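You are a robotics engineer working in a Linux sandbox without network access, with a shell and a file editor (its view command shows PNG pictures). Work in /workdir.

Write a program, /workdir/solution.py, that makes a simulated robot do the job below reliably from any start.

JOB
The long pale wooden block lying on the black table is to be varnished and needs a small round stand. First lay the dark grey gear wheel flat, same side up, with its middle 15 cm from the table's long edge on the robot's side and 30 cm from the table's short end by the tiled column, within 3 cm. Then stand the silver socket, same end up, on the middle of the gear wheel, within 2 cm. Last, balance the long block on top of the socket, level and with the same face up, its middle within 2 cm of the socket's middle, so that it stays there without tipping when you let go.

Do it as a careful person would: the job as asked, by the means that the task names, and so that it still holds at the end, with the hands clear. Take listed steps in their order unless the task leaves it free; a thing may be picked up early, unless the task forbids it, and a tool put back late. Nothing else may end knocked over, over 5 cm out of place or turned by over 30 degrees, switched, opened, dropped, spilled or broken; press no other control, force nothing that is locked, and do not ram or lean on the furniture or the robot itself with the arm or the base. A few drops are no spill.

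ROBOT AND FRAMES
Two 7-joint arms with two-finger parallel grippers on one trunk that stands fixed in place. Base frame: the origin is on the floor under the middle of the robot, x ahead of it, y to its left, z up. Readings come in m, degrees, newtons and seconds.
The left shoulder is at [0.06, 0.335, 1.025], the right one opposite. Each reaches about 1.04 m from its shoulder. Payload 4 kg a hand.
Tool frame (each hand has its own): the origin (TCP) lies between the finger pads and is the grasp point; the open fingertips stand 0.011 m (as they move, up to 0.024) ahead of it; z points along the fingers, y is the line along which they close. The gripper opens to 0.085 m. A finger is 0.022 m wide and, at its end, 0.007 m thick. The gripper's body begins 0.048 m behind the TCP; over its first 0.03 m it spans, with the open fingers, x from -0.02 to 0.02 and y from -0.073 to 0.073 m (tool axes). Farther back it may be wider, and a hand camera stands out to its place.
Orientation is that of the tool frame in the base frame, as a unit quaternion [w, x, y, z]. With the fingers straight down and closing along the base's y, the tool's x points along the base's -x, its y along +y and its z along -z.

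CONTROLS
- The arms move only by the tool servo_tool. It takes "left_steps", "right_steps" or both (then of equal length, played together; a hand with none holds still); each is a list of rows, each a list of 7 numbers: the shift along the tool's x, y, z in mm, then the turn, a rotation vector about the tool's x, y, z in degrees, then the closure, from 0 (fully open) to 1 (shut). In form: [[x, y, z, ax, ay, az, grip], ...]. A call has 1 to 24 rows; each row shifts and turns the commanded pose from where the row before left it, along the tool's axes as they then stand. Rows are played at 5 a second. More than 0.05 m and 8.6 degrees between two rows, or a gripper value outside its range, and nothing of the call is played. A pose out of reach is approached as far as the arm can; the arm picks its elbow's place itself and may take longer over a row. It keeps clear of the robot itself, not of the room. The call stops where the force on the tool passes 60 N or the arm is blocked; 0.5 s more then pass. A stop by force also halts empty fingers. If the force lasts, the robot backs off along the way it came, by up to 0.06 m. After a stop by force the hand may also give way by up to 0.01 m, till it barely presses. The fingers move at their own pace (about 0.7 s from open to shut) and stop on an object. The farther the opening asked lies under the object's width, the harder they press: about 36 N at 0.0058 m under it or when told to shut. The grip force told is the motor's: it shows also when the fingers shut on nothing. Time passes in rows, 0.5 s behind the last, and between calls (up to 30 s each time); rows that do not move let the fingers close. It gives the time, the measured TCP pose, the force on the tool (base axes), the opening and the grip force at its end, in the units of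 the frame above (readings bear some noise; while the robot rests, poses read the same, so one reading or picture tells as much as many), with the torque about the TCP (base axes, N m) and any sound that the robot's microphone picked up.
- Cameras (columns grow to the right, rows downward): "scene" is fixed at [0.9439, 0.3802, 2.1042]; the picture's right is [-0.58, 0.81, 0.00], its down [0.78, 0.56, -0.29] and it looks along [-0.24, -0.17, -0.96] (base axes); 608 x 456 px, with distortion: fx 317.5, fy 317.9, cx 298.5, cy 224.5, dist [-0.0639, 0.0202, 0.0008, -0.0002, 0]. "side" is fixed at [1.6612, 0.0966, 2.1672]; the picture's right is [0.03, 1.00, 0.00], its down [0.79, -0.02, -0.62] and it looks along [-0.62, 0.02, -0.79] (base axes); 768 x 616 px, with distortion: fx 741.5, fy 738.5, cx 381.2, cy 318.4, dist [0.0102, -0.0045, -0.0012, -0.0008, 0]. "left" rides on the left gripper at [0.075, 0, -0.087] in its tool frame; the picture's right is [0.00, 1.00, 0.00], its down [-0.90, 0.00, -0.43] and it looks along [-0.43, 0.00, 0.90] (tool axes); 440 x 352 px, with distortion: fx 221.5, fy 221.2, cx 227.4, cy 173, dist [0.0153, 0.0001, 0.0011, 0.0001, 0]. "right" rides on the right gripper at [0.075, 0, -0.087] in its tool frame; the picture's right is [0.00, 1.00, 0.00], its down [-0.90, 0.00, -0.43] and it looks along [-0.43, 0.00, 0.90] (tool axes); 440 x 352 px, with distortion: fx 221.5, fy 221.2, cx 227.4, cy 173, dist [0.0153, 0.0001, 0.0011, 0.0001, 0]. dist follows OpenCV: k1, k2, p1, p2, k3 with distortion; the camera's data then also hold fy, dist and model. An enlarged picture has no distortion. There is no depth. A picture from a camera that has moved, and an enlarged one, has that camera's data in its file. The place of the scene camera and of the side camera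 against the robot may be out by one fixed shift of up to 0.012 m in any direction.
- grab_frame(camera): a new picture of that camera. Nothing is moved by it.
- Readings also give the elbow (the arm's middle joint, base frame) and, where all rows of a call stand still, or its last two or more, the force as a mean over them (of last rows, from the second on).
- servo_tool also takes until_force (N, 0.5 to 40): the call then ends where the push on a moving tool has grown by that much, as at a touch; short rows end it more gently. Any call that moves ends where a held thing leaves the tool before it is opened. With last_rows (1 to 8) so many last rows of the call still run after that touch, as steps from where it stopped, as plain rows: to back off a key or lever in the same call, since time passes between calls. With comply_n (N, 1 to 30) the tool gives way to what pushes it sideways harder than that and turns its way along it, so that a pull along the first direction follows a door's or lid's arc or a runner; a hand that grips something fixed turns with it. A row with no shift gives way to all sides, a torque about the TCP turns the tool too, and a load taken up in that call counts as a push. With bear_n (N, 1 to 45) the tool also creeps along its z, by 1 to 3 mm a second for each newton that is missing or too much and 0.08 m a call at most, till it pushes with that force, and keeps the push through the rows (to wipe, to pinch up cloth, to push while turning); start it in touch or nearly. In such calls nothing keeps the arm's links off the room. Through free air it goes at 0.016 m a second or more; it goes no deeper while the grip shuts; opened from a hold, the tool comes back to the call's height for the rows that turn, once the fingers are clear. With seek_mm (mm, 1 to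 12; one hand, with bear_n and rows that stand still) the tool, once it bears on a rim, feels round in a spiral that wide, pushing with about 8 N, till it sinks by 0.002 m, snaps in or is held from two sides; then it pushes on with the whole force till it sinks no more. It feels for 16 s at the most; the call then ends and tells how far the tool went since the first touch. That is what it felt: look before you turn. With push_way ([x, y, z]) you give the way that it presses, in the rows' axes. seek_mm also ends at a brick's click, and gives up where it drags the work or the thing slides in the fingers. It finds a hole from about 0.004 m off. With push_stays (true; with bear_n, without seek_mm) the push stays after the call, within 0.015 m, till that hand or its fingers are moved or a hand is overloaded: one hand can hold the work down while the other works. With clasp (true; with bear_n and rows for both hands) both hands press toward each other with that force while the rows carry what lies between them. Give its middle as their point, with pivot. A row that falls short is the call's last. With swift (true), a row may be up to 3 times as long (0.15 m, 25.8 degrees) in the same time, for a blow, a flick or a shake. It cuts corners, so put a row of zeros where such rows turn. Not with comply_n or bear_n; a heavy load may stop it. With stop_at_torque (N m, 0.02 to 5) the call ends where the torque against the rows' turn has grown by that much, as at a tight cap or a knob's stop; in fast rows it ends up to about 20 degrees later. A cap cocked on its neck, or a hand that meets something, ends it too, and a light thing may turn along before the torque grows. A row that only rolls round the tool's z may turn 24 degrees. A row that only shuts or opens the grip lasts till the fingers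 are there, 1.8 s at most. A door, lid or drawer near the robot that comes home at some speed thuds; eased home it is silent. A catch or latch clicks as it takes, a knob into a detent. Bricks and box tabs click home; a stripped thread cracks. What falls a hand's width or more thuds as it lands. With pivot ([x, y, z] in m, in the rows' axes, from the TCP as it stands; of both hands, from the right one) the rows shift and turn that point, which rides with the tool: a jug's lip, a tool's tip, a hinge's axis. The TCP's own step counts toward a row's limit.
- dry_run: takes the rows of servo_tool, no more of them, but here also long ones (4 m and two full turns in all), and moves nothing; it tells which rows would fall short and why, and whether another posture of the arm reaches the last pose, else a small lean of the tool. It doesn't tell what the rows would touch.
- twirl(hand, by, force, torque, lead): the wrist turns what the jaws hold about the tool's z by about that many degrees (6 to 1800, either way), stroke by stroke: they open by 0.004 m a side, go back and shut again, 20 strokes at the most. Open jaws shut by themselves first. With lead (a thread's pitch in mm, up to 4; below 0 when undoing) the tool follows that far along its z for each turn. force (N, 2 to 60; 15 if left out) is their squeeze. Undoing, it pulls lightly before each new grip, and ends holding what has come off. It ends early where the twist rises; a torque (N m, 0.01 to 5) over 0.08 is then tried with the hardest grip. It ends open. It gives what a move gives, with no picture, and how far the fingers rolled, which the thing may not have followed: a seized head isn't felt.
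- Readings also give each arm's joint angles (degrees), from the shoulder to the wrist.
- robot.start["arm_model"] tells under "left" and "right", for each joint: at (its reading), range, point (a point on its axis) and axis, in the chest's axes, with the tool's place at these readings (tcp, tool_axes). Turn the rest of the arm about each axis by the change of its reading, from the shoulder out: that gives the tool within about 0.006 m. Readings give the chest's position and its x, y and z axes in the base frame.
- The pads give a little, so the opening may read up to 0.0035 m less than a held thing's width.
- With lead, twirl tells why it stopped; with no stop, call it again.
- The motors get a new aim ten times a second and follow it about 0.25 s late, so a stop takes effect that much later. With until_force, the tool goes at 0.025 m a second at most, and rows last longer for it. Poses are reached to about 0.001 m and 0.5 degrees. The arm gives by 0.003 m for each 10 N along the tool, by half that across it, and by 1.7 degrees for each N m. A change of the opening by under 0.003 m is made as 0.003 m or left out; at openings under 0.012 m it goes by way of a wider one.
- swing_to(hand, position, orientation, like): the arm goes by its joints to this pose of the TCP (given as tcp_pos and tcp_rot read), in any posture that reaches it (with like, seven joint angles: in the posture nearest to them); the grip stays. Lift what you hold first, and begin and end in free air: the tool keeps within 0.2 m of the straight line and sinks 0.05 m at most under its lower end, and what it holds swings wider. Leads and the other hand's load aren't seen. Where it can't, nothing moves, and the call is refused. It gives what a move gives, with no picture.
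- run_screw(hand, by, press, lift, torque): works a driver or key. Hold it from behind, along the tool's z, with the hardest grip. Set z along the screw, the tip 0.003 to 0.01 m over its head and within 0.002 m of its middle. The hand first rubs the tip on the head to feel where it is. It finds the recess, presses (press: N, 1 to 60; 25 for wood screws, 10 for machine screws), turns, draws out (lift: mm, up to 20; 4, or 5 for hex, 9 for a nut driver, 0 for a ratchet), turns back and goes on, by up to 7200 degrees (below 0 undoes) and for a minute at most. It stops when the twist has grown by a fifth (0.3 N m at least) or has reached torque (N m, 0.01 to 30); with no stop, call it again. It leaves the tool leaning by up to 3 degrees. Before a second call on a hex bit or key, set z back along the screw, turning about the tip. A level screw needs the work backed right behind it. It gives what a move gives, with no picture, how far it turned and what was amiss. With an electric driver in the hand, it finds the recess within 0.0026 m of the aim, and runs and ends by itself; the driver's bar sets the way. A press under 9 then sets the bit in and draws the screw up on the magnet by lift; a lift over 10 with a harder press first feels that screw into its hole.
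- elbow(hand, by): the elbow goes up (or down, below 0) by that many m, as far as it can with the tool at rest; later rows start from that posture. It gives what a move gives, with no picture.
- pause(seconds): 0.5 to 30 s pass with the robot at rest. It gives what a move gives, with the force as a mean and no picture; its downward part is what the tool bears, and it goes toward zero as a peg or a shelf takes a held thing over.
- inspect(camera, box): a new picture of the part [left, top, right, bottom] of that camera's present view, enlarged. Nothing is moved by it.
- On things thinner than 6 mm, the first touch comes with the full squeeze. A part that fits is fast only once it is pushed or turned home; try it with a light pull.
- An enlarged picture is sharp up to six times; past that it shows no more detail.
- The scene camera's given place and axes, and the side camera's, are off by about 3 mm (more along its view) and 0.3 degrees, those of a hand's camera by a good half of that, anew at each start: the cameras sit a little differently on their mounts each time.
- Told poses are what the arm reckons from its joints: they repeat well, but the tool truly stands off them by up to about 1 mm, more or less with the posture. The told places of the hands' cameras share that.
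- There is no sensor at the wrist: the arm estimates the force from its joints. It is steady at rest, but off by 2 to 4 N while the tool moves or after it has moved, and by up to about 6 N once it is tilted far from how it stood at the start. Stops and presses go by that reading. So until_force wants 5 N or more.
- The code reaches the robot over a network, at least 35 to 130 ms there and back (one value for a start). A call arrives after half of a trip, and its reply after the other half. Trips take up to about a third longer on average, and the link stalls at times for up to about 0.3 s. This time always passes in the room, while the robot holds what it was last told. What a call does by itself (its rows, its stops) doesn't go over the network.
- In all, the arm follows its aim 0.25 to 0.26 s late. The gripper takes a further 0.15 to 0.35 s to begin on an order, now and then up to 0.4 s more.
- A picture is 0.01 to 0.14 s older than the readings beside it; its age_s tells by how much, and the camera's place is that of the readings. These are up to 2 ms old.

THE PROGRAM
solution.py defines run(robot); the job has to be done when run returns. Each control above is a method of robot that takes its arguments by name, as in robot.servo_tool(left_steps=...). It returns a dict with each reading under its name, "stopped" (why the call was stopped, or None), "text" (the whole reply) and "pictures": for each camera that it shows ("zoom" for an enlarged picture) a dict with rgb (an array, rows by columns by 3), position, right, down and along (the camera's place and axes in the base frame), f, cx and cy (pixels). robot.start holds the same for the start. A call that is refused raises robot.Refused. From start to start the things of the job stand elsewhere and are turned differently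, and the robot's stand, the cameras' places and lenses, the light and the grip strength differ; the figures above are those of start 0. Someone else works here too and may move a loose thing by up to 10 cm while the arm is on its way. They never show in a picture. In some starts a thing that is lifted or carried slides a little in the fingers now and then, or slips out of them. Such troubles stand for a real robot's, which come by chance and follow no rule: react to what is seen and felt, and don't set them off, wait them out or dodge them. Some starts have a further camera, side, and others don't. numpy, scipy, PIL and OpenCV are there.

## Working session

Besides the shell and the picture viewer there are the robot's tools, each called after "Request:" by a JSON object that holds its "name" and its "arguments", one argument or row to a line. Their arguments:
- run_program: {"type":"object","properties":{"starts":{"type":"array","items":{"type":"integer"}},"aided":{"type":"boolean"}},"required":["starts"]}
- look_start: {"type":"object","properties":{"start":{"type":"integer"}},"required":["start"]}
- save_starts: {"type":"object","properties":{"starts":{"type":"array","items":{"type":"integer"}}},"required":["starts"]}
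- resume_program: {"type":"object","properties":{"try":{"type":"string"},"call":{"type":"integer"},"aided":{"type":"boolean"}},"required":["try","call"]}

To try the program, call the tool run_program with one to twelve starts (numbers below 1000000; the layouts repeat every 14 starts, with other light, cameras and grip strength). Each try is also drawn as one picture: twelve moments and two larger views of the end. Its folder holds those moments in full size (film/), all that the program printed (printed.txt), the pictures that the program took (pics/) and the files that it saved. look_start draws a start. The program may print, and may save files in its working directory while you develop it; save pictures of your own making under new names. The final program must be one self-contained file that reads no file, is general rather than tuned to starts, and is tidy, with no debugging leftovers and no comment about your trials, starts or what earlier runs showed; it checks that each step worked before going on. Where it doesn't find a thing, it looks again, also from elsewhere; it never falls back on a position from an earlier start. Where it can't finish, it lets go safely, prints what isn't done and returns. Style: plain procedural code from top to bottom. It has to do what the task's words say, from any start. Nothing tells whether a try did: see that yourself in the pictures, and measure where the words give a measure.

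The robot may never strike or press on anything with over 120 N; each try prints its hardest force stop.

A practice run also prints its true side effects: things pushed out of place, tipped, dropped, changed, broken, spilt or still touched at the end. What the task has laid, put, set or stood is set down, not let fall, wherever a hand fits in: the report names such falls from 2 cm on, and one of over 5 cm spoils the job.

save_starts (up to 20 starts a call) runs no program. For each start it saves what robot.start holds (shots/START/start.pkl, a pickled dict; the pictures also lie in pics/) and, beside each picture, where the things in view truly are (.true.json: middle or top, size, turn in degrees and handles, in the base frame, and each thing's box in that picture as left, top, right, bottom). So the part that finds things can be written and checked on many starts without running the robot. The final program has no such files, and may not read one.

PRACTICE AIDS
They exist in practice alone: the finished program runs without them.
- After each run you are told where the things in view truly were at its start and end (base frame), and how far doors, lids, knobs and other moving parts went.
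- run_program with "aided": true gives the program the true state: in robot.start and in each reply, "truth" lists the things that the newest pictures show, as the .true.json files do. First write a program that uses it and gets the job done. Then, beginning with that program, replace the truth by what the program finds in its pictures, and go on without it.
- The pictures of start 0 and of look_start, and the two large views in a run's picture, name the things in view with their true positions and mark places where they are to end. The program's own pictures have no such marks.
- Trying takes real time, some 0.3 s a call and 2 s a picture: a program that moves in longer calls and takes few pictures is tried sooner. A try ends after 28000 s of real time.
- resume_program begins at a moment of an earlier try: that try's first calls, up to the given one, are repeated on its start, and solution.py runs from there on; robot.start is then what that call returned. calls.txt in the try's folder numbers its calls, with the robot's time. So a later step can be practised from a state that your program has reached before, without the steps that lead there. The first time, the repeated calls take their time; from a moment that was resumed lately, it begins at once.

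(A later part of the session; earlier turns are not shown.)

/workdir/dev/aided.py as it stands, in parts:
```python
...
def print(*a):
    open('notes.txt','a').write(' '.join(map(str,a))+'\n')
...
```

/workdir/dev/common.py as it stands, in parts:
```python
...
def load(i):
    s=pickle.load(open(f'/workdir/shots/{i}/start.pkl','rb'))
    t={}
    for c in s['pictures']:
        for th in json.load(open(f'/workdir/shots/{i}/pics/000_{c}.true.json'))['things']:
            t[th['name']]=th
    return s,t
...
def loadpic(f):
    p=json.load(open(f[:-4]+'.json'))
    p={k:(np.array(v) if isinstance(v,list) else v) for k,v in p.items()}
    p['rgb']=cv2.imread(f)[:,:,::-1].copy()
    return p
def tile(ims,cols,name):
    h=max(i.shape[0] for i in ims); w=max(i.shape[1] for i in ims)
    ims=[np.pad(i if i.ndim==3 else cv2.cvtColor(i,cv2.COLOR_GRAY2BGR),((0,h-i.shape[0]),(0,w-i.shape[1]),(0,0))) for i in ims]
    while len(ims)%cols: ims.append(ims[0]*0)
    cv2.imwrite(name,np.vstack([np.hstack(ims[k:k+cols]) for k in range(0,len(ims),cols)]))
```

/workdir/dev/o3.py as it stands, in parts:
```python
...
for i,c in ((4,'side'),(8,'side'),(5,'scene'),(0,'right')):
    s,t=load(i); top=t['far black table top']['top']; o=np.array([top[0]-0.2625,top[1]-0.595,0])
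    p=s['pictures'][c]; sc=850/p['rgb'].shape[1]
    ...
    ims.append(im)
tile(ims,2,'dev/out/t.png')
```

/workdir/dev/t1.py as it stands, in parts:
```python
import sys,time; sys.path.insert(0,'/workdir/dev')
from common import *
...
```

```bash
cd /workdir; python3 - <<'E'
import json,re
for i in (0,6,7,8,11):
    L=json.load(open(f'runs/004_start{i}/log.json')); print('==',i)
    last={}
    for e in L:
        n=e['tag'].split()[-1]
        for t in e['truth']:
            if n in t['name'] and not e['zoom'] and e['tag'].split()[0] in ('before','lifted','held','placed'):
                h='left' if e['cam']=='left' else 'right'
                print('  ',e['tag'],t['centre'],t['yaw'],t['tilt'], e['r'][h+'_tcp_pos'] if e['cam']!='scene' else '',end=';')
                if e['tag'].startswith('held'): print()
    print()
E
```

```text
== 0
   before gear [0.594, -0.307, 0.811] -53.0 0 ;   lifted gear [0.594, -0.308, 0.811] -53.0 0 [0.5942, -0.3069, 0.8929];   held gear [0.594, -0.308, 0.811] -53.0 0 [0.6845, -0.1295, 0.8331];
   before gear [0.594, -0.308, 0.811] -53.0 0 ;   lifted gear [0.594, -0.308, 0.886] -53.0 0 [0.5946, -0.3081, 0.8929];   held gear [0.687, -0.13, 0.822] -46.0 1 [0.6857, -0.1302, 0.8331];
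   placed gear [0.686, -0.129, 0.811] -46.0 0 [0.6751, -0.131, 0.9176];   before socket [0.789, 0.084, 0.819] 107.0 0 ;   lifted socket [0.788, 0.083, 0.895] 107.0 0 [0.7858, 0.0853, 0.9072];   held socket [0.742, -0.01, 0.819] 115.0 0 [0.6828, -0.1276, 0.8727];
   before socket [0.742, -0.01, 0.819] 115.0 0 ;   lifted socket [0.742, -0.009, 0.894] 115.0 0 [0.7396, -0.0111, 0.9057];   held socket [0.733, -0.054, 0.819] 97.0 0 [0.6827, -0.1302, 0.873];
   before socket [0.733, -0.054, 0.819] 97.0 0 ;   lifted socket [0.734, -0.053, 0.894] 96.0 1 [0.7317, -0.0555, 0.9064];   held socket [0.687, -0.128, 0.86] 76.0 0 [0.6848, -0.1302, 0.8723];
   placed socket [0.687, -0.128, 0.845] 76.0 0 [0.6621, -0.1429, 0.9546];   before block [0.582, 0.233, 0.825] 88.0 0 ;   lifted block [0.592, 0.233, 0.825] 83.0 0 [0.5817, 0.2305, 0.9173];   lifted block [0.93, 0.16, 0.817] 90.0 0 [0.5817, 0.2305, 0.9173];   held block [0.592, 0.233, 0.825] 83.0 0 [0.6848, -0.1291, 0.9172];
   held block [0.93, 0.16, 0.817] 90.0 0 [0.6848, -0.1291, 0.9172];
   before block [0.592, 0.233, 0.825] 83.0 0 ;   lifted block [0.591, 0.234, 0.917] 83.0 0 [0.591, 0.2308, 0.9314];   lifted block [0.93, 0.16, 0.817] 90.0 0 [0.591, 0.2308, 0.9314];   held block [0.687, -0.127, 0.901] 40.0 0 [0.6846, -0.1292, 0.9153];
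   held block [0.93, 0.16, 0.817] 90.0 0 [0.6846, -0.1292, 0.9153];
   placed block [0.687, -0.127, 0.889] 40.0 0 [0.6299, -0.1762, 1.0685];
== 6
   before gear [0.751, 0.001, 0.811] 22.0 0 ;   lifted gear [0.751, 0.001, 0.884] 23.0 1 [0.7516, 0.0008, 0.8946];   held gear [0.634, -0.082, 0.811] 22.0 0 [0.6384, -0.0812, 0.851];
   placed gear [0.634, -0.081, 0.811] 22.0 0 [0.6054, -0.0631, 0.9141];   before socket [0.962, -0.112, 0.819] 34.0 0 ;   lifted socket [0.963, -0.113, 0.893] 34.0 0 [0.9556, -0.1116, 0.9039];   held socket [0.754, -0.092, 0.819] 85.0 90 [0.6279, -0.0827, 0.8718];
   before socket [0.754, -0.092, 0.819] 85.0 90 ;   lifted socket [0.759, -0.092, 0.819] 110.0 90 [0.7518, -0.0929, 0.8892];   held socket [0.759, -0.092, 0.819] 110.0 90 [0.6321, -0.0816, 0.8714];
   before socket [0.759, -0.092, 0.819] 110.0 90 ;   lifted socket [0.76, -0.093, 0.894] 110.0 90 [0.7575, -0.0926, 0.9011];   held socket [0.634, -0.082, 0.864] 110.0 90 [0.6316, -0.0811, 0.8718];
   placed socket [0.633, -0.083, 0.845] 110.0 91 [0.6073, -0.0906, 0.9545];   before block [0.646, 0.212, 0.825] 88.0 0 ;   lifted block [0.645, 0.212, 0.913] 88.0 0 [0.646, 0.2131, 0.9251];   lifted block [0.88, 0.21, 0.817] 90.0 0 [0.646, 0.2131, 0.9251];   held block [0.633, -0.083, 0.893] 140.0 1 [0.6325, -0.0825, 0.911];
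   held block [0.88, 0.21, 0.817] 90.0 0 [0.6325, -0.0825, 0.911];
   placed block [0.633, -0.083, 0.888] 140.0 0 [0.5982, -0.0579, 1.0768];
== 7
   before gear [0.635, -0.345, 0.811] 55.0 0 ;   lifted gear [0.636, -0.345, 0.885] 55.0 0 [0.6348, -0.345, 0.8939];   held gear [0.636, -0.13, 0.825] 85.0 0 [0.636, -0.1304, 0.8341];
   placed gear [0.635, -0.13, 0.811] 85.0 0 [0.6097, -0.1347, 0.9163];   before socket [0.785, -0.134, 0.819] 76.0 0 ;   lifted socket [0.827, -0.08, 0.819] 75.0 0 [0.7834, -0.1349, 0.9067];   held socket [0.827, -0.08, 0.819] 75.0 0 [0.633, -0.1307, 0.8721];
   before socket [0.827, -0.08, 0.819] 75.0 0 ;   lifted socket [0.828, -0.081, 0.894] 75.0 0 [0.8243, -0.0821, 0.9065];   held socket [0.635, -0.129, 0.859] 45.0 0 [0.6319, -0.1293, 0.8721];
   placed socket [0.636, -0.129, 0.845] 46.0 0 [0.5906, -0.1222, 0.9483];   before block [0.662, 0.099, 0.825] 88.0 0 ;   lifted block [0.661, 0.098, 0.918] 88.0 0 [0.6613, 0.0999, 0.9317];   lifted block [0.88, 0.16, 0.817] 90.0 0 [0.6613, 0.0999, 0.9317];   held block [0.637, -0.129, 0.903] 130.0 0 [0.6355, -0.1276, 0.9167];
   held block [0.88, 0.16, 0.817] 90.0 0 [0.6355, -0.1276, 0.9167];
   placed block [0.637, -0.129, 0.889] 130.0 0 [0.6077, -0.0956, 1.0783];
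== 8
   before gear [0.757, -0.223, 0.811] -87.0 0 ;   lifted gear [0.757, -0.223, 0.811] -88.0 0 [0.7569, -0.2219, 0.8935];   held gear [0.757, -0.223, 0.811] -88.0 0 [0.6354, -0.0794, 0.8326];
   before gear [0.757, -0.223, 0.811] -88.0 0 ;   lifted gear [0.757, -0.224, 0.885] -89.0 0 [0.7572, -0.2236, 0.8935];   held gear [0.654, -0.104, 0.811] -83.0 0 [0.6364, -0.0789, 0.8465];
   before gear [0.654, -0.104, 0.811] -83.0 0 ;   lifted gear [0.654, -0.105, 0.886] -83.0 0 [0.654, -0.1046, 0.8919];   held gear [0.634, -0.081, 0.825] -93.0 0 [0.6344, -0.0804, 0.8317];
   placed gear [0.636, -0.08, 0.811] -93.0 0 [0.6354, -0.0805, 0.9171];   before socket [0.99, -0.042, 0.819] -28.0 0 ;   lifted socket [0.991, -0.043, 0.9] -28.0 0 [0.9851, -0.0449, 0.9121];   held socket [0.636, -0.08, 0.857] -26.0 2 [0.6302, -0.0829, 0.8685];
   placed socket [0.635, -0.08, 0.845] -26.0 0 [0.5528, -0.1108, 0.9112];   before block [0.542, 0.104, 0.825] 88.0 0 ;   lifted block [0.542, 0.104, 0.919] 88.0 1 [0.5413, 0.1036, 0.9291];   lifted block [0.88, 0.21, 0.817] 90.0 0 [0.5413, 0.1036, 0.9291];   held block [0.636, -0.08, 0.903] 50.0 0 [0.6351, -0.0799, 0.9156];
   held block [0.88, 0.21, 0.817] 90.0 0 [0.6351, -0.0799, 0.9156];
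   placed block [0.636, -0.079, 0.889] 50.0 0 [0.6164, -0.0794, 1.0788];
== 11
   before gear [0.545, -0.17, 0.811] -155.0 0 ;   lifted gear [0.545, -0.17, 0.811] -154.0 0 [0.5453, -0.1694, 0.8929];   held gear [0.545, -0.17, 0.811] -154.0 0 [0.636, -0.1297, 0.8324];
   before gear [0.545, -0.17, 0.811] -154.0 0 ;   lifted gear [0.548, -0.171, 0.811] -153.0 0 [0.5445, -0.1706, 0.8916];   held gear [0.548, -0.171, 0.811] -153.0 0 [0.6364, -0.131, 0.8322];
   before gear [0.548, -0.171, 0.811] -153.0 0 ;   lifted gear [0.547, -0.172, 0.886] -153.0 0 [0.5482, -0.1708, 0.8924];   held gear [0.635, -0.131, 0.827] -153.0 0 [0.6362, -0.1298, 0.8327];
   placed gear [0.636, -0.131, 0.811] -153.0 0 [0.6361, -0.1305, 0.9175];   before socket [0.755, -0.093, 0.819] 120.0 0 ;   lifted socket [0.756, -0.093, 0.894] 120.0 0 [0.7534, -0.0935, 0.9061];   held socket [0.637, -0.131, 0.861] 110.0 0 [0.6348, -0.1319, 0.8725];
   placed socket [0.637, -0.132, 0.845] 110.0 0 [0.6103, -0.1406, 0.9537];   before block [0.763, 0.121, 0.825] 88.0 0 ;   lifted block [0.763, 0.12, 0.919] 88.0 0 [0.7627, 0.1234, 0.9323];   lifted block [0.88, 0.16, 0.817] 90.0 0 [0.7627, 0.1234, 0.9323];   held block [0.637, -0.134, 0.904] 130.0 0 [0.6354, -0.1312, 0.9173];
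   held block [0.88, 0.16, 0.817] 90.0 0 [0.6354, -0.1312, 0.9173];
   placed block [0.636, -0.133, 0.889] 130.0 0 [0.5889, -0.0749, 1.0672];
```

```bash
cd /workdir; python3 - <<'E'
import re,glob
import numpy as np
for i in (0,1,2,3,5,6,7,8,9,10,11,12):
    name=None; worst=(0,'')
    for l in open(f'runs/004_start{i}/notes.txt'):
        if l.startswith('PLAN'): name=l.split()[1]
        m=re.match(r'(\w*) +([lr]) t=\S+ (\[.*?\]) err \[(.*?)\] (\S+) d=(\S+) dE \[(.*?)\] q \[(.*?)\]',l)
        if not m: continue
        dE=np.array(m[7].split(),float)
        if np.linalg.norm(dE)>worst[0]: worst=(round(np.linalg.norm(dE),2),name,m[1],m[2],m[3],m[7],m[8])
        if m[1]=='lift' and float(m[6])>0.675 or 'blocked' in l: print(i,name,m[1],m[2],m[3],'err',m[4],'d',m[6],'q',' '.join(m[8].split()),'BLOCKED' if 'blocked' in l else '')
    print('    worst elbow',*[' '.join(str(w).split()) for w in worst])
E
grep -h "^elbow" runs/004_start1[02]/notes.txt; grep -B1 "^elbow" runs/004_start12/notes.txt | grep park | sed -E 's/.*dE/dE/' | cut -c1-60; grep -h "^grip 1" runs/004_start*/notes.txt | awk '{printf "%s/%s ", $3,$4}'
```

```text
0 socket lift r [0.732, -0.056, 0.906, 50.0, 15.0] err 0.1 0.1 0.1 d 0.682 q 21 56 7 45 -14 67 36 
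0 block lift r [0.582, 0.231, 0.932, 88.0, 30.0] err  -0.2  -0.3 -14.9 d 0.683 q 35 57 -8 47 -19 58 57 
0 block lift r [0.592, 0.231, 0.932, 83.0, 30.0] err -0.7 -0.1 -0.8 d 0.681 q 36 56 -8 46 -16 57 50 
    worst elbow 0.13 socket carry l [0.683, -0.127, 0.907, -30.0, 25.0] 0.06 0.11 -0. 18 56 -31 56 36 51 -22
1 gear lift r [0.926, -0.289, 0.896, 0.0, 35.0] err -1.1 -0.1 -8.8 d 0.701 q -4 68 -32 35 40 49 -18 
    worst elbow 0.24 gear over r [0.606, -0.179, 1.0, 60.0, 35.0] 0.05 -0.21 -0.1 -41 48 -77 92 34 46 25
2 gear lift r [0.903, -0.229, 0.896, 10.0, 35.0] err -0.1 -0.7 -0.4 d 0.683 q 11 61 15 45 -23 41 16 
2 block lift r [0.625, 0.213, 0.932, 88.0, 30.0] err  0.3 -0.8 -0.5 d 0.706 q 39 61 16 34 -40 71 64 
    worst elbow 0.16 gear off r [0.632, -0.111, 0.903, -20.0, 35.0] -0.08 0.13 -0.05 66 46 54 95 -18 29 -37
3 gear lift r [0.834, -0.059, 0.896, 20.0, 30.0] err -0.2 -1.3 -1.2 d 0.682 q 11 62 -25 44 28 48 -11 
3 socket lift l [0.798, 0.06, 0.907, -20.0, 25.0] err -0.7  0.  -0.1 d 0.676 q 9 60 -34 46 36 56 -16 
    worst elbow 0.15 gear off r [0.67, -0.149, 0.864, 50.0, 30.0] 0.03 -0.14 -0.04 -18 50 -44 89 27 29 22
5 gear lift r [0.7, -0.01, 0.894, 30.0, 10.0] err 0.1 0.  0.8 d 0.687 q 18 60 -28 42 26 73 -7 
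5 socket lift r [0.866, -0.038, 0.906, 20.0, 35.0] err -0.1  0.2 -1.1 d 0.694 q 13 64 -25 39 29 46 -11 
5 block lift r [0.563, 0.201, 0.932, 88.0, 20.0] err  0.6 -0.5 -0.2 d 0.688 q 32 57 -26 42 8 69 42 
    worst elbow 0.09 None park0 l [0.394, 0.4, 1.06, -180.0, 0.0] -0.01 0.09 -0.01 -70 15 -72 97 15 78 175
6 gear lift l [0.751, 0.001, 0.895, -30.0, 20.0] err  0.3 -0.  -0.4 d 0.682 q 13 62 -38 43 36 63 -10 
6 socket lift r [0.956, -0.112, 0.904, 0.0, 50.0] err -0.1  0.4 -0.4 d 0.700 q 14 69 -17 36 51 34 -46 
6 socket lift r [0.752, -0.093, 0.899, 20.0, 15.0] err  -0.2  -0.2 -10.1 d 0.676 q 9 58 -30 48 29 64 -12 
6 socket lift r [0.757, -0.093, 0.901, 20.0, 15.0] err  0.5  0.1 -0.2 d 0.681 q 10 58 -28 44 26 66 -10 
    worst elbow 0.15 socket lower r [0.628, -0.083, 0.87, 20.0, 50.0] -0.06 0.13 -0.03 56 44 44 120 34 -33 -53
7 socket lift r [0.824, -0.081, 0.907, 20.0, 25.0] err  0.6 -0.9 -0.2 d 0.693 q 28 62 37 40 -39 61 17 
    worst elbow 0.16 socket off r [0.611, -0.126, 0.903, -10.0, 25.0] -0.06 0.14 -0.05 62 43 56 96 -35 38 -7
8 gear lift r [0.757, -0.223, 0.894, -10.0, 10.0] err -0.3  1.1 -0.2 d 0.678 q 1 59 -30 45 31 73 -33 
8 gear lift r [0.757, -0.223, 0.894, -10.0, 10.0] err  0.  -0.6 -0.2 d 0.678 q 1 58 -29 45 30 72 -32 
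8 socket lift r [0.984, -0.044, 0.903, 20.0, 55.0] err  1.4 -0.6  8.8 d 0.717 q 10 77 -35 26 42 27 -10 
8 block lift r [0.542, 0.104, 0.929, 88.0, 0.0] err -0.7 -0.4 -0.2 d 0.686 q 44 52 7 45 -6 82 49 
    worst elbow 0.13 None park0 r [0.398, -0.3, 1.06, 180.0, 0.0] 0.03 -0.12 -0.02 -57 20 -81 98 19 80 153
9 gear lift r [0.912, -0.222, 0.896, 10.0, 35.0] err 0.4 1.  0.1 d 0.693 q -2 66 -31 38 34 46 -10 
9 gear lift r [0.928, -0.244, 0.896, 0.0, 35.0] err  -6.8  -0.2 -38.8 d 0.707 q 5 69 -10 32 17 47 -14 BLOCKED
9 gear lift r [0.879, -0.217, 0.896, 10.0, 30.0] err -0.2  0.  -1.2 d 0.687 q 8 60 3 42 -6 48 5 
9 socket lift l [0.946, 0.032, 0.903, -10.0, 55.0] err -0.1 -0.2 -3.2 d 0.690 q 17 69 -17 41 57 23 -49 
9 block lift l [0.736, 0.238, 0.932, -92.0, 20.0] err 0.6 0.3 0.2 d 0.708 q -11 66 -50 29 25 91 80 
    worst elbow 0.17 socket off l [0.626, -0.031, 0.883, -30.0, 55.0] -0.09 -0.14 -0.05 65 50 48 113 33 -36 -56
10 gear lift r [0.941, -0.314, 0.896, 0.0, 35.0] err  -8.8  -2.1 -50.7 d 0.714 q 8 72 31 28 -34 52 8 BLOCKED
    worst elbow 0.2 gear over r [0.581, -0.111, 1.0, -20.0, 35.0] -0.09 0.17 -0.07 81 41 73 96 -23 43 -30
11 socket lift r [0.753, -0.094, 0.906, 30.0, 15.0] err  0.2  0.6 -0.2 d 0.680 q 6 60 -38 45 32 68 -1 
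11 block lift l [0.763, 0.123, 0.932, -92.0, 30.0] err -0.4  0.2  0.1 d 0.732 q 0 74 -50 12 18 94 79 
    worst elbow 0.12 gear down r [0.548, -0.171, 0.817, 20.0, 0.0] 0.04 -0.11 -0.03 -3 48 -36 89 33 54 -24
12 gear lift l [0.887, -0.125, 0.895, -20.0, 50.0] err -11.1   5.4 -74.8 d 0.716 q 26 79 -28 27 52 36 -33 BLOCKED
12 socket lift l [0.858, -0.008, 0.906, -20.0, 35.0] err -0.6 -0.  -0.4 d 0.704 q 35 67 44 37 -47 51 13 
12 block lift l [0.701, 0.207, 0.929, -92.0, 0.0] err 0.  0.5 0.2 d 0.688 q 22 56 35 43 -28 87 94 
    worst elbow 0.25 gear lower l [0.586, 0.07, 0.835, -10.0, 50.0] -0.13 -0.19 -0.1 77 59 61 124 31 -33 -77
elbow 10.4 [-45.3, 7.5, -37.7, 97.6, 4.8, 76.8, 6.8] None
elbow 18.7 [32.1, 4.9, 36.5, 99.8, -2.9, 76.7, 4.8] None
elbow 23.0 [35.7, 4.5, 40.6, 100.1, -3.4, 76.3, 5.6] None
elbow 51.9 [63.3, 7.8, 73.3, 100.8, -7.5, 76.8, 11.2] None
elbow 78.8 [58.0, 7.0, 66.9, 100.1, -6.5, 77.4, 10.0] None
elbow 105.7 [54.7, 5.6, 61.7, 100.8, -5.1, 76.4, 7.8] None
elbow 9.3 [-45.4, 7.2, -37.8, 97.8, 4.8, 76.6, 6.5] None
elbow 17.7 [3.1, 6.1, -31.8, 98.5, 3.1, 76.4, -35.4] None
elbow 24.8 [-45.8, 6.8, -37.6, 98.4, 4.2, 76.0, 7.3] None
elbow 56.6 [49.6, 8.3, 71.2, 100.5, -8.1, 77.2, 23.1] None
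elbow 86.5 [50.6, 8.5, 72.5, 100.3, -8.4, 77.2, 23.9] None
elbow 118.1 [46.3, 8.2, 67.9, 100.1, -8.1, 77.2, 23.5] None
dE [-0.    0.03 -0.  ] q [-45   7 -38  98   5  77   6] F [0.
dE [ 0.01 -0.02 -0.  ] q [  3   6 -32  98   3  76 -36] F [1.
dE [-0.01  0.03 -0.  ] q [-46   7 -38  98   4  76   8] F [0.
dE [ 0.02 -0.06 -0.  ] q [ 50   8  71 100  -8  77  23] F [1.
dE [ 0.03 -0.08 -0.01] q [ 56  12  81 100 -12  78  28] F [-0
dE [ 0.02 -0.05 -0.  ] q [ 46   8  68 100  -8  77  24] F [-0
0.0793/35.8 0.0793/35.2 0.0385/35.9 0.0385/36.1 0.0375/34.8 0.06/35.6 0.06/35.5 0.0796/25.8 0.0384/25.2 0.06/25.9 0.0802/22.0 0.0388/21.8 0.06/21.8 0.0795/29.7 0.0795/29.3 0.0792/30.2 0.0387/29.5 0.06/30.0 0.0791/20.2 0.0373/19.6 0.06/19.3 0.0797/22.2 0.0384/21.7 0.0601/21.8 0.0788/25.2 0.0376/24.8 0.0599/24.6 0.0795/43.4 0.0381/44.2 0.06/43.8 0.0792/20.7 0.0384/21.0 0.0379/20.8 0.0372/20.4 0.06/20.9 0.08/27.4 0.0/22.3 0.0384/27.5 0.06/27.0 0.0799/38.3 0.0797/38.9 0.0799/38.6 0.0377/38.4 0.06/38.9 0.0/36.5 0.0791/44.4 0.0799/44.6 0.0375/44.9 0.0599/45.1 
```

Request:
{"name": "save_starts", "arguments": {
  "starts": [20,21,22,23,24,25,26,27,28,29,30,31,32,33,34,35,36,37,38,39]
}}

```text
shots/20: start.pkl, pics/000_scene.true.json, pics/000_right.true.json, pics/000_left.true.json, pics/000_side.true.json
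shots/21: start.pkl, pics/000_scene.true.json, pics/000_right.true.json, pics/000_left.true.json, pics/000_side.true.json
shots/22: start.pkl, pics/000_scene.true.json, pics/000_right.true.json, pics/000_left.true.json, pics/000_side.true.json
shots/23: start.pkl, pics/000_scene.true.json, pics/000_right.true.json, pics/000_left.true.json, pics/000_side.true.json
shots/24: start.pkl, pics/000_scene.true.json, pics/000_right.true.json, pics/000_left.true.json, pics/000_side.true.json
shots/25: start.pkl, pics/000_scene.true.json, pics/000_right.true.json, pics/000_left.true.json, pics/000_side.true.json
shots/26: start.pkl, pics/000_scene.true.json, pics/000_right.true.json, pics/000_left.true.json, pics/000_side.true.json
shots/27: start.pkl, pics/000_scene.true.json, pics/000_right.true.json, pics/000_left.true.json, pics/000_side.true.json
shots/28: start.pkl, pics/000_scene.true.json, pics/000_right.true.json, pics/000_left.true.json, pics/000_side.true.json
shots/29: start.pkl, pics/000_scene.true.json, pics/000_right.true.json, pics/000_left.true.json, pics/000_side.true.json
shots/30: start.pkl, pics/000_scene.true.json, pics/000_right.true.json, pics/000_left.true.json, pics/000_side.true.json
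shots/31: start.pkl, pics/000_scene.true.json, pics/000_right.true.json, pics/000_left.true.json, pics/000_side.true.json
shots/32: start.pkl, pics/000_scene.true.json, pics/000_right.true.json, pics/000_left.true.json, pics/000_side.true.json
shots/33: start.pkl, pics/000_scene.true.json, pics/000_right.true.json, pics/000_left.true.json, pics/000_side.true.json
shots/34: start.pkl, pics/000_scene.true.json, pics/000_right.true.json, pics/000_left.true.json, pics/000_side.true.json
shots/35: start.pkl, pics/000_scene.true.json, pics/000_right.true.json, pics/000_left.true.json, pics/000_side.true.json
shots/36: start.pkl, pics/000_scene.true.json, pics/000_right.true.json, pics/000_left.true.json, pics/000_side.true.json
shots/37: start.pkl, pics/000_scene.true.json, pics/000_right.true.json, pics/000_left.true.json, pics/000_side.true.json
shots/38: start.pkl, pics/000_scene.true.json, pics/000_right.true.json, pics/000_left.true.json, pics/000_side.true.json
shots/39: start.pkl, pics/000_scene.true.json, pics/000_right.true.json, pics/000_left.true.json, pics/000_side.true.json
```

Request:
{"name": "save_starts", "arguments": {
  "starts": [40,41,42,43,44,45,46,47,48,49,50,51,52,53,54,55,56,57,58,59]
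}}

```text
shots/40: start.pkl, pics/000_scene.true.json, pics/000_right.true.json, pics/000_left.true.json, pics/000_side.true.json
shots/41: start.pkl, pics/000_scene.true.json, pics/000_right.true.json, pics/000_left.true.json, pics/000_side.true.json
shots/42: start.pkl, pics/000_scene.true.json, pics/000_right.true.json, pics/000_left.true.json, pics/000_side.true.json
shots/43: start.pkl, pics/000_scene.true.json, pics/000_right.true.json, pics/000_left.true.json, pics/000_side.true.json
shots/44: start.pkl, pics/000_scene.true.json, pics/000_right.true.json, pics/000_left.true.json, pics/000_side.true.json
shots/45: start.pkl, pics/000_scene.true.json, pics/000_right.true.json, pics/000_left.true.json, pics/000_side.true.json
shots/46: start.pkl, pics/000_scene.true.json, pics/000_right.true.json, pics/000_left.true.json, pics/000_side.true.json
shots/47: start.pkl, pics/000_scene.true.json, pics/000_right.true.json, pics/000_left.true.json, pics/000_side.true.json
shots/48: start.pkl, pics/000_scene.true.json, pics/000_right.true.json, pics/000_left.true.json, pics/000_side.true.json
shots/49: start.pkl, pics/000_scene.true.json, pics/000_right.true.json, pics/000_left.true.json, pics/000_side.true.json
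shots/50: start.pkl, pics/000_scene.true.json, pics/000_right.true.json, pics/000_left.true.json, pics/000_side.true.json
shots/51: start.pkl, pics/000_scene.true.json, pics/000_right.true.json, pics/000_left.true.json, pics/000_side.true.json
shots/52: start.pkl, pics/000_scene.true.json, pics/000_right.true.json, pics/000_left.true.json, pics/000_side.true.json
shots/53: start.pkl, pics/000_scene.true.json, pics/000_right.true.json, pics/000_left.true.json, pics/000_side.true.json
shots/54: start.pkl, pics/000_scene.true.json, pics/000_right.true.json, pics/000_left.true.json, pics/000_side.true.json
shots/55: start.pkl, pics/000_scene.true.json, pics/000_right.true.json, pics/000_left.true.json, pics/000_side.true.json
shots/56: start.pkl, pics/000_scene.true.json, pics/000_right.true.json, pics/000_left.true.json, pics/000_side.true.json
shots/57: start.pkl, pics/000_scene.true.json, pics/000_right.true.json, pics/000_left.true.json, pics/000_side.true.json
shots/58: start.pkl, pics/000_scene.true.json, pics/000_right.true.json, pics/000_left.true.json, pics/000_side.true.json
shots/59: start.pkl, pics/000_scene.true.json, pics/000_right.true.json, pics/000_left.true.json, pics/000_side.true.json
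```

Request:
{"name": "save_starts", "arguments": {
  "starts": [60,61,62,63,64,65,66,67,68,69,70,71,72,73,74,75,76,77,78,79]
}}

```text
shots/60: start.pkl, pics/000_scene.true.json, pics/000_right.true.json, pics/000_left.true.json, pics/000_side.true.json
shots/61: start.pkl, pics/000_scene.true.json, pics/000_right.true.json, pics/000_left.true.json, pics/000_side.true.json
shots/62: start.pkl, pics/000_scene.true.json, pics/000_right.true.json, pics/000_left.true.json, pics/000_side.true.json
shots/63: start.pkl, pics/000_scene.true.json, pics/000_right.true.json, pics/000_left.true.json, pics/000_side.true.json
shots/64: start.pkl, pics/000_scene.true.json, pics/000_right.true.json, pics/000_left.true.json, pics/000_side.true.json
shots/65: start.pkl, pics/000_scene.true.json, pics/000_right.true.json, pics/000_left.true.json, pics/000_side.true.json
shots/66: start.pkl, pics/000_scene.true.json, pics/000_right.true.json, pics/000_left.true.json, pics/000_side.true.json
shots/67: start.pkl, pics/000_scene.true.json, pics/000_right.true.json, pics/000_left.true.json, pics/000_side.true.json
shots/68: start.pkl, pics/000_scene.true.json, pics/000_right.true.json, pics/000_left.true.json, pics/000_side.true.json
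shots/69: start.pkl, pics/000_scene.true.json, pics/000_right.true.json, pics/000_left.true.json, pics/000_side.true.json
shots/70: start.pkl, pics/000_scene.true.json, pics/000_right.true.json, pics/000_left.true.json, pics/000_side.true.json
shots/71: start.pkl, pics/000_scene.true.json, pics/000_right.true.json, pics/000_left.true.json, pics/000_side.true.json
shots/72: start.pkl, pics/000_scene.true.json, pics/000_right.true.json, pics/000_left.true.json, pics/000_side.true.json
shots/73: start.pkl, pics/000_scene.true.json, pics/000_right.true.json, pics/000_left.true.json, pics/000_side.true.json
shots/74: start.pkl, pics/000_scene.true.json, pics/000_right.true.json, pics/000_left.true.json, pics/000_side.true.json
shots/75: start.pkl, pics/000_scene.true.json, pics/000_right.true.json, pics/000_left.true.json, pics/000_side.true.json
shots/76: start.pkl, pics/000_scene.true.json, pics/000_right.true.json, pics/000_left.true.json, pics/000_side.true.json
shots/77: start.pkl, pics/000_scene.true.json, pics/000_right.true.json, pics/000_left.true.json, pics/000_side.true.json
shots/78: start.pkl, pics/000_scene.true.json, pics/000_right.true.json, pics/000_left.true.json, pics/000_side.true.json
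shots/79: start.pkl, pics/000_scene.true.json, pics/000_right.true.json, pics/000_left.true.json, pics/000_side.true.json
```

```bash
cd /workdir; cat > dev/vis.py <<'E'
import numpy as np, cv2
from scipy.spatial.transform import Rotation
from scipy.ndimage import map_coordinates, gaussian_filter1d

TABLE_Z = 0.80
TABLE_DEPTH, TABLE_LENGTH = 0.525, 1.19


def turn(degrees):
    c, s = np.cos(np.radians(degrees)), np.sin(np.radians(degrees))
    return np.array([[c, -s, 0], [s, c, 0], [0, 0, 1]])


def project(pic, points):
    """Pixel positions of base-frame points; points behind the camera land far outside."""
    d = np.asarray(points, float) - pic["position"]
    depth = d @ pic["along"]
    safe = np.maximum(depth, 0.01)
    x = np.clip(d @ pic["right"] / safe, -2, 2)
    y = np.clip(d @ pic["down"] / safe, -2, 2)
    if pic.get("dist") is not None:
        k1, k2, p1, p2, k3 = pic["dist"]
        r2 = x * x + y * y
        gain = 1 + np.minimum(r2, 2) * (k1 + np.minimum(r2, 2) * (k2 + np.minimum(r2, 2) * k3))
        x, y = (x * gain + 2 * p1 * x * y + p2 * (r2 + 2 * x * x),
                y * gain + p1 * (r2 + 2 * y * y) + 2 * p2 * x * y)
    pixels = np.stack([pic["f"] * x + pic["cx"], pic.get("fy", pic["f"]) * y + pic["cy"]], -1)
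    return np.where((depth > 0.01)[..., None], pixels, -1e4)


def in_picture(pic, pixels, margin=2):
    height, width = pic["rgb"].shape[:2]
    return ((pixels > margin) & (pixels < [width - 1 - margin, height - 1 - margin])).all(-1)


def pixel_size(pic, point):
    return max((point - pic["position"]) @ pic["along"], 0.03) / pic["f"]


def shades(pic, blur):
    """The picture on a logarithmic scale, so that dark and bright edges weigh alike."""
    return np.log(cv2.GaussianBlur(pic["rgb"].astype(np.float32), (0, 0), blur) + 12)


def top_view(pic, origin, yaw, xs, ys):
    """The picture laid onto a level grid, and which cells of the grid it covers."""
    grid = origin + np.stack(np.meshgrid(xs, ys, [0.0], indexing="ij"), -1)[:, :, 0] @ turn(yaw).T
    pixels = project(pic, grid).astype(np.float32)
    seen = in_picture(pic, pixels)
    middle = grid[seen].mean(0) if seen.any() else origin
    blur = max(0.5, 0.5 * (xs[1] - xs[0]) / pixel_size(pic, middle))
    return cv2.remap(shades(pic, blur), pixels[..., 0], pixels[..., 1], cv2.INTER_LINEAR), seen
E
cat > dev/tab.py <<'E'
import sys; sys.path.insert(0,'/workdir/dev')
from common import load,tile,loadpic
from vis import *
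import json
ims=[]
for i in range(80):
    s,t=load(i); top=t['far black table top']['top']; o=np.array([top[0]-0.2625,top[1]-0.595,0.8])
    p=s['pictures']['scene']
    a=in_picture(p,project(p,o+np.c_[np.linspace(0,.525,50),np.zeros((50,2))])).mean()
    b=in_picture(p,project(p,o+np.c_[np.zeros(50),np.linspace(0,1.19,50),np.zeros(50)])).mean()
    if a<0.9 or b<0.7: print(i,a,b,in_picture(p,project(p,o)),end='; ')
    if 'side' not in s['pictures']: print('noside',i)
    v,seen=top_view(p,o,0,np.arange(-0.06,0.56,0.003),np.arange(-0.15,0.15,0.003))
    v=np.clip((v-2.8)/2.4*255,0,255).astype(np.uint8)*seen[...,None]
    v=v[:,:,::-1].copy(); cv2.putText(v,str(i),(60,200),0,0.5,(0,255,255),1); ims.append(v)
tile(ims[14:],17,'dev/out/t.png')
ims=[]
for i in (0,1,2,3,5,6,7,8,9,10,11,12):
    R=f'runs/004_start{i}/'; import glob
    fs=sorted(f for f in glob.glob(R+'pics/*.png') if '/000_' not in f); L=json.load(open(R+'log.json'))
    assert len(fs)==len(L)
    ims+=[cv2.resize((255*(cv2.imread(f)/255.)**.7).astype(np.uint8),(308,246),interpolation=cv2.INTER_AREA) for f,e in zip(fs,L) if e['tag']=='corner']
tile(ims,6,'dev/out/t2.png')
a=cv2.imread('dev/out/t.png'); b=cv2.imread('dev/out/t2.png'); tile([a,b],1,'dev/out/t.png'); c=cv2.imread('dev/out/t.png'); cv2.imwrite('dev/out/t.png',c[:a.shape[0]+b.shape[0]])
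E
python3 dev/tab.py
```

```text
3 0.66 1.0 True; 14 0.7 1.0 True; 41 0.44 1.0 True; 55 0.88 1.0 True; 
```

View /workdir/dev/out/t.png

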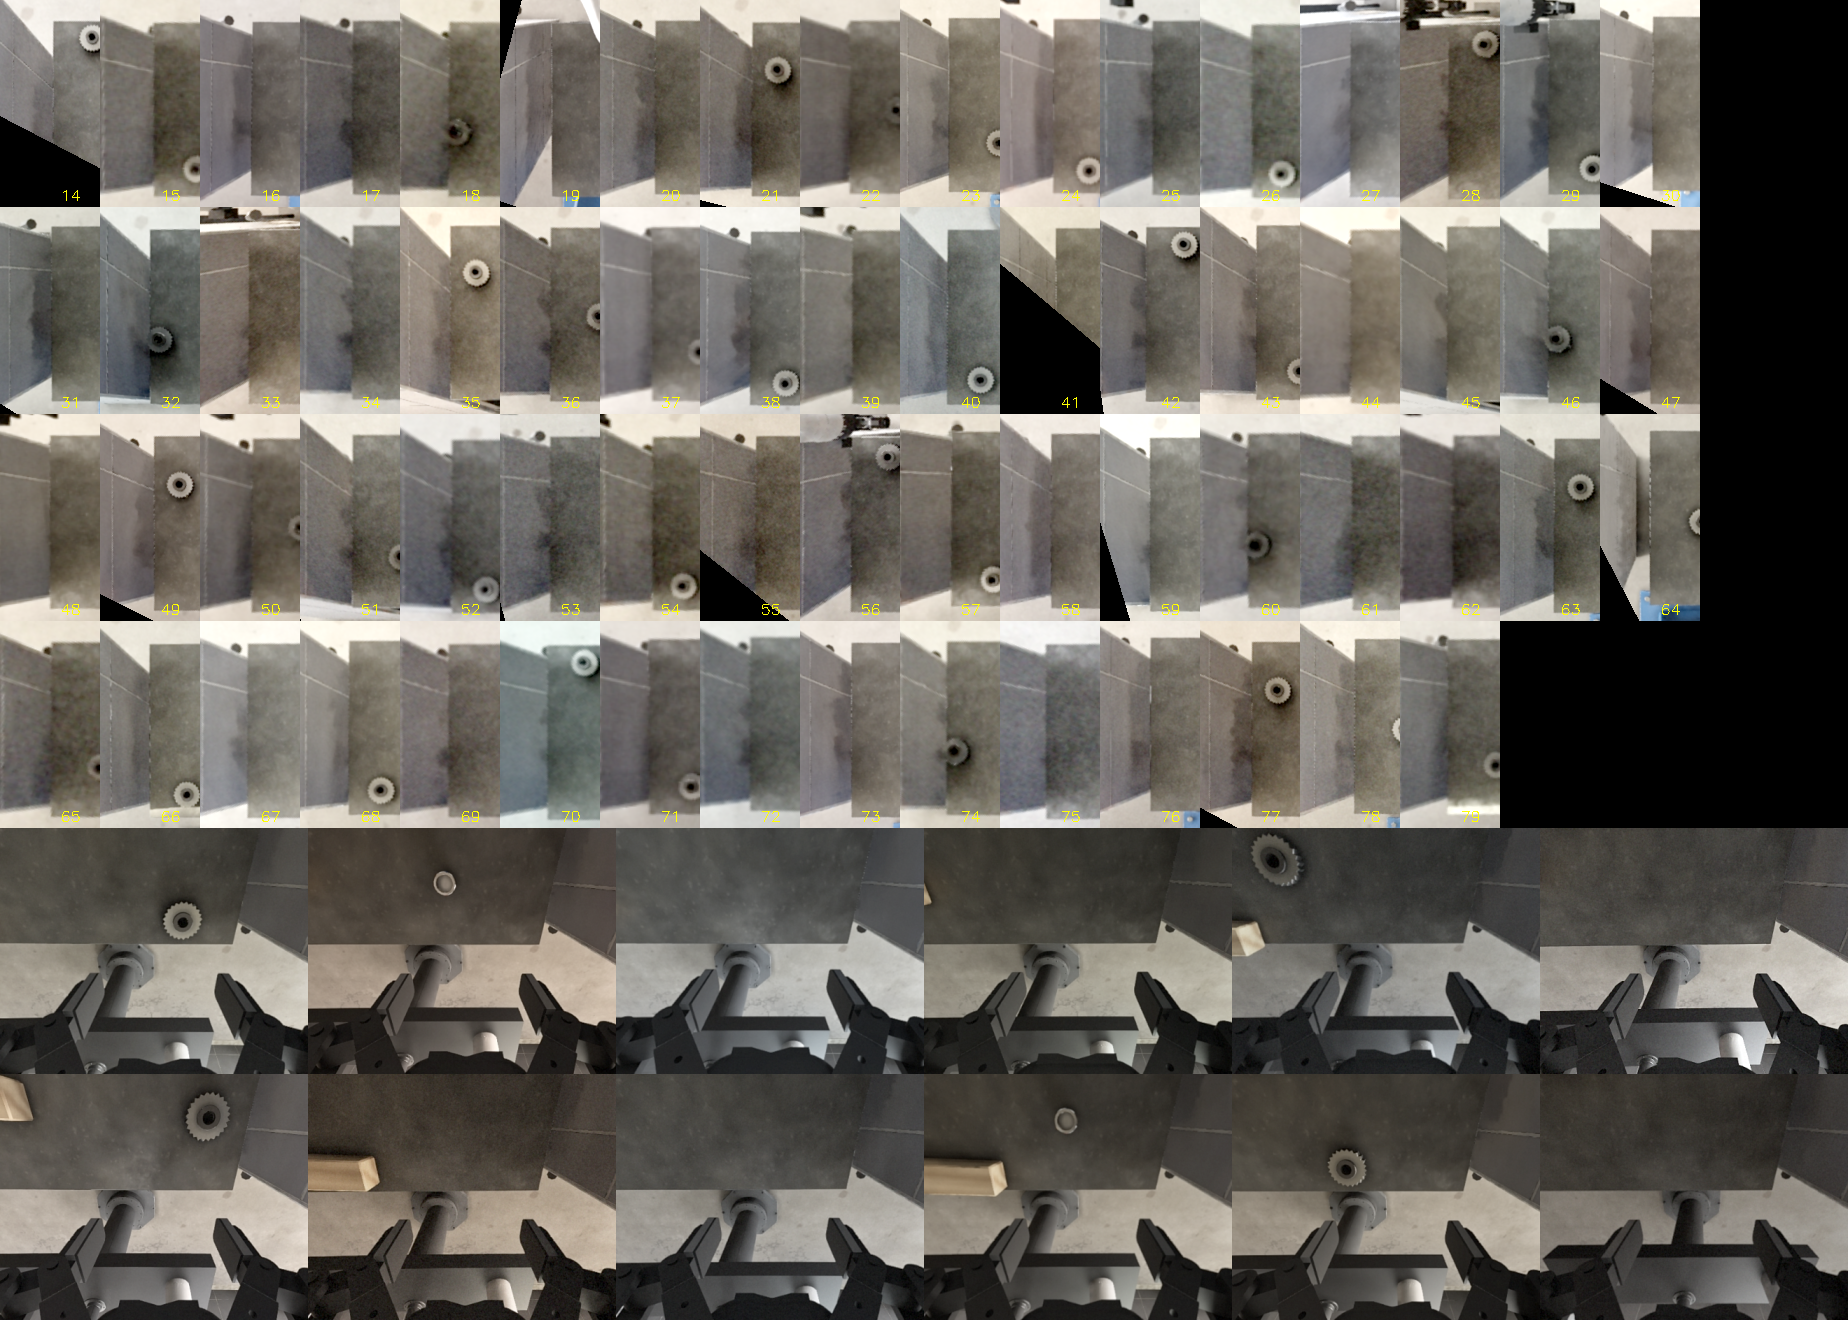

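```bash
cd /workdir; cat >> dev/vis.py <<'E'


def step_across(view, seen, axis):
    """How much darker and how much less blue the view gets along an axis, over four cells."""
    change = np.roll(view, 2, axis) - np.roll(view, -2, axis)
    valid = np.roll(seen, 2, axis) & np.roll(seen, -2, axis)
    np.moveaxis(valid, axis, 0)[[0, 1, -2, -1]] = False
    return change.mean(-1) * valid, (change[..., 2] - change[..., 1]) * valid, valid


def peak(positions, scores):
    """The middle of the highest hump."""
    near = np.abs(positions - positions[np.argmax(scores)]) < 3.5 * (positions[1] - positions[0])
    weights = np.maximum(scores - 0.6 * scores.max(), 0) * near + 1e-12 * near
    return float(positions @ weights / weights.sum())


def find_table(pic, origin, yaws, xs, ys):
    """The table's corner between the long edge on the robot's side and the end by the column.

    The long edge is dark against the floor. The short end is a step from the column's
    bluish tiles or from the floor to the top, at the place where the long edge stops.
    """
    best = (-1,)
    for yaw in yaws:
        view, seen = top_view(pic, origin, yaw, xs, ys)
        darker = np.clip(step_across(view, seen, 0)[0], -0.5, 0.5)
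        rows = darker.sum(1) * (ys[1] - ys[0]) / 0.5
        if rows.max() > best[0]:
            best = (rows.max(), yaw, peak(xs, rows), darker[np.argmax(rows)])
    length, yaw, x, long_edge = best
    view, seen = top_view(pic, origin, yaw, np.arange(x + 0.004, x + TABLE_DEPTH, xs[1] - xs[0]), ys)
    darker, bluer, valid = step_across(view, seen, 1)
    columns = np.clip(darker + 3 * bluer, -0.3, 0.3).sum(0) / (0.3 * np.maximum(valid.sum(0), 0.2 * len(valid)))
    n = int(0.04 / (ys[1] - ys[0]))
    stops = np.correlate(np.pad(np.abs(long_edge), n, "edge"), np.r_[-np.ones(n), 0, np.ones(n)]) / (0.5 * n)
    score = columns * (1 + np.clip(stops, 0, 1))
    y = peak(ys, score)
    return dict(corner=origin + turn(yaw) @ [x, y, 0], yaw=float(yaw)),length,columns[np.argmax(score)],score[np.abs(ys-y)>0.025].max()/score.max(),stops[np.argmax(score)]
E
cat >> dev/common.py <<'E'
import glob
NAMES={'gear wheel':'gear','socket':'socket','wooden block':'block','sanding block':'sander'}
def runpics(R):
    fs=sorted(f for f in glob.glob(R+'/pics/*.png') if '/000_' not in f); L=json.load(open(R+'/log.json'))
    for f,e in zip(fs,L):
        e['file']=f; e['T']={NAMES.get(t['name'],'table'):t for t in e['truth']}
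    return L
RUNS=[f'/workdir/runs/004_start{i}' for i in (0,1,2,3,5,6,7,8,9,10,11,12)]
E
cat > dev/tab.py <<'E'
import sys,time; sys.path.insert(0,'/workdir/dev')
from common import load,tile,loadpic,runpics,RUNS
from vis import *
np.set_printoptions(suppress=True,precision=2,linewidth=200)
O=[]
for i in range(80):
    s,t=load(i); top=t['far black table top']['top']; o=np.array([top[0]-0.2625,top[1]-0.595,0.8])
    t0=time.time()
    r=find_table(s['pictures']['scene'],np.array([0.5,0,0.8]),np.arange(-20,20.1,1),np.arange(-0.25,0.3,0.004),np.arange(-0.9,0.5,0.004))
    O.append([i,*(1000*(r[0]['corner']-o))[:2],r[0]['yaw'],*r[1:]])
O=np.array(O); print(time.time()-t0); print(O.mean(0),O.std(0),O.min(0),O.max(0),sep='\n'); print(O[np.argsort(-O[:,6])[:5]]); print(O[np.argsort(-np.abs(O[:,2]))[:4]])
for R in RUNS:
    L=runpics(R); top=L[0]['T']['table']['top']; o=np.array([top[0]-0.2625,top[1]-0.595,0.8])
    for e in L:
        if e['tag']=='corner':
            r=find_table(loadpic(e['file']),o+[0.013,-0.011,0],np.arange(-2,2.1,0.25),np.arange(-0.04,0.04,0.0015),np.arange(-0.08,0.45,0.0015))
            print(R[-7:],1000*(r[0]['corner']-o)[:2],r[0]['yaw'],np.array(r[1:]))
E
python3 dev/tab.py
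```

```text
0.25557804107666016
[39.5   3.64 -1.25 -0.1   0.75  0.78  0.45  0.69]
[23.09 48.6  89.55  3.71  0.21  0.15  0.19  0.36]
[   0.   -307.01 -431.12  -20.      0.32    0.24    0.19   -0.37]
[ 79.   275.97 639.76  20.     1.09   0.97   0.95   0.98]
[[  40.   -307.01 -431.12  -15.      0.32    0.36    0.95    0.02]
 [  26.    275.97  639.76  -20.      0.69    0.24    0.89   -0.01]
 [  57.     -6.18 -146.21    0.      1.03    0.69    0.88    0.54]
 [  14.     -7.6    25.35   -6.      0.45    0.41    0.86    0.62]
 [  50.     11.12    5.61    0.      0.83    0.69    0.83    0.33]]
[[  26.    275.97  639.76  -20.      0.69    0.24    0.89   -0.01]
 [  40.   -307.01 -431.12  -15.      0.32    0.36    0.95    0.02]
 [  57.     -6.18 -146.21    0.      1.03    0.69    0.88    0.54]
 [  68.    118.46 -136.91   20.      0.33    0.24    0.66    0.26]]
_start0 [3.29 0.23] 0.0 [0.36 0.98 0.1  0.97]
_start1 [3.13 4.3 ] 0.25 [0.3  0.96 0.12 0.96]
_start2 [6.47 5.39] 0.25 [0.29 0.86 0.06 0.97]
_start3 [6.53 5.04] 0.5 [0.36 0.95 0.07 0.98]
_start5 [3.66 2.32] 0.0 [0.35 0.65 0.3  0.94]
_start6 [2.75 2.81] 0.25 [0.3  0.66 0.13 0.95]
_start7 [2.97 3.11] 0.25 [0.27 0.99 0.15 0.98]
_start8 [3.83 3.02] 0.75 [0.21 0.73 0.31 0.95]
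_start9 [4.   5.97] 0.25 [0.32 0.8  0.11 0.97]
start10 [2.85 3.11] -0.75 [0.21 0.91 0.21 0.96]
start11 [1.59 2.49] 0.25 [0.3  0.88 0.17 0.97]
start12 [1.94 1.12] 0.25 [0.3  0.94 0.08 0.96]
```

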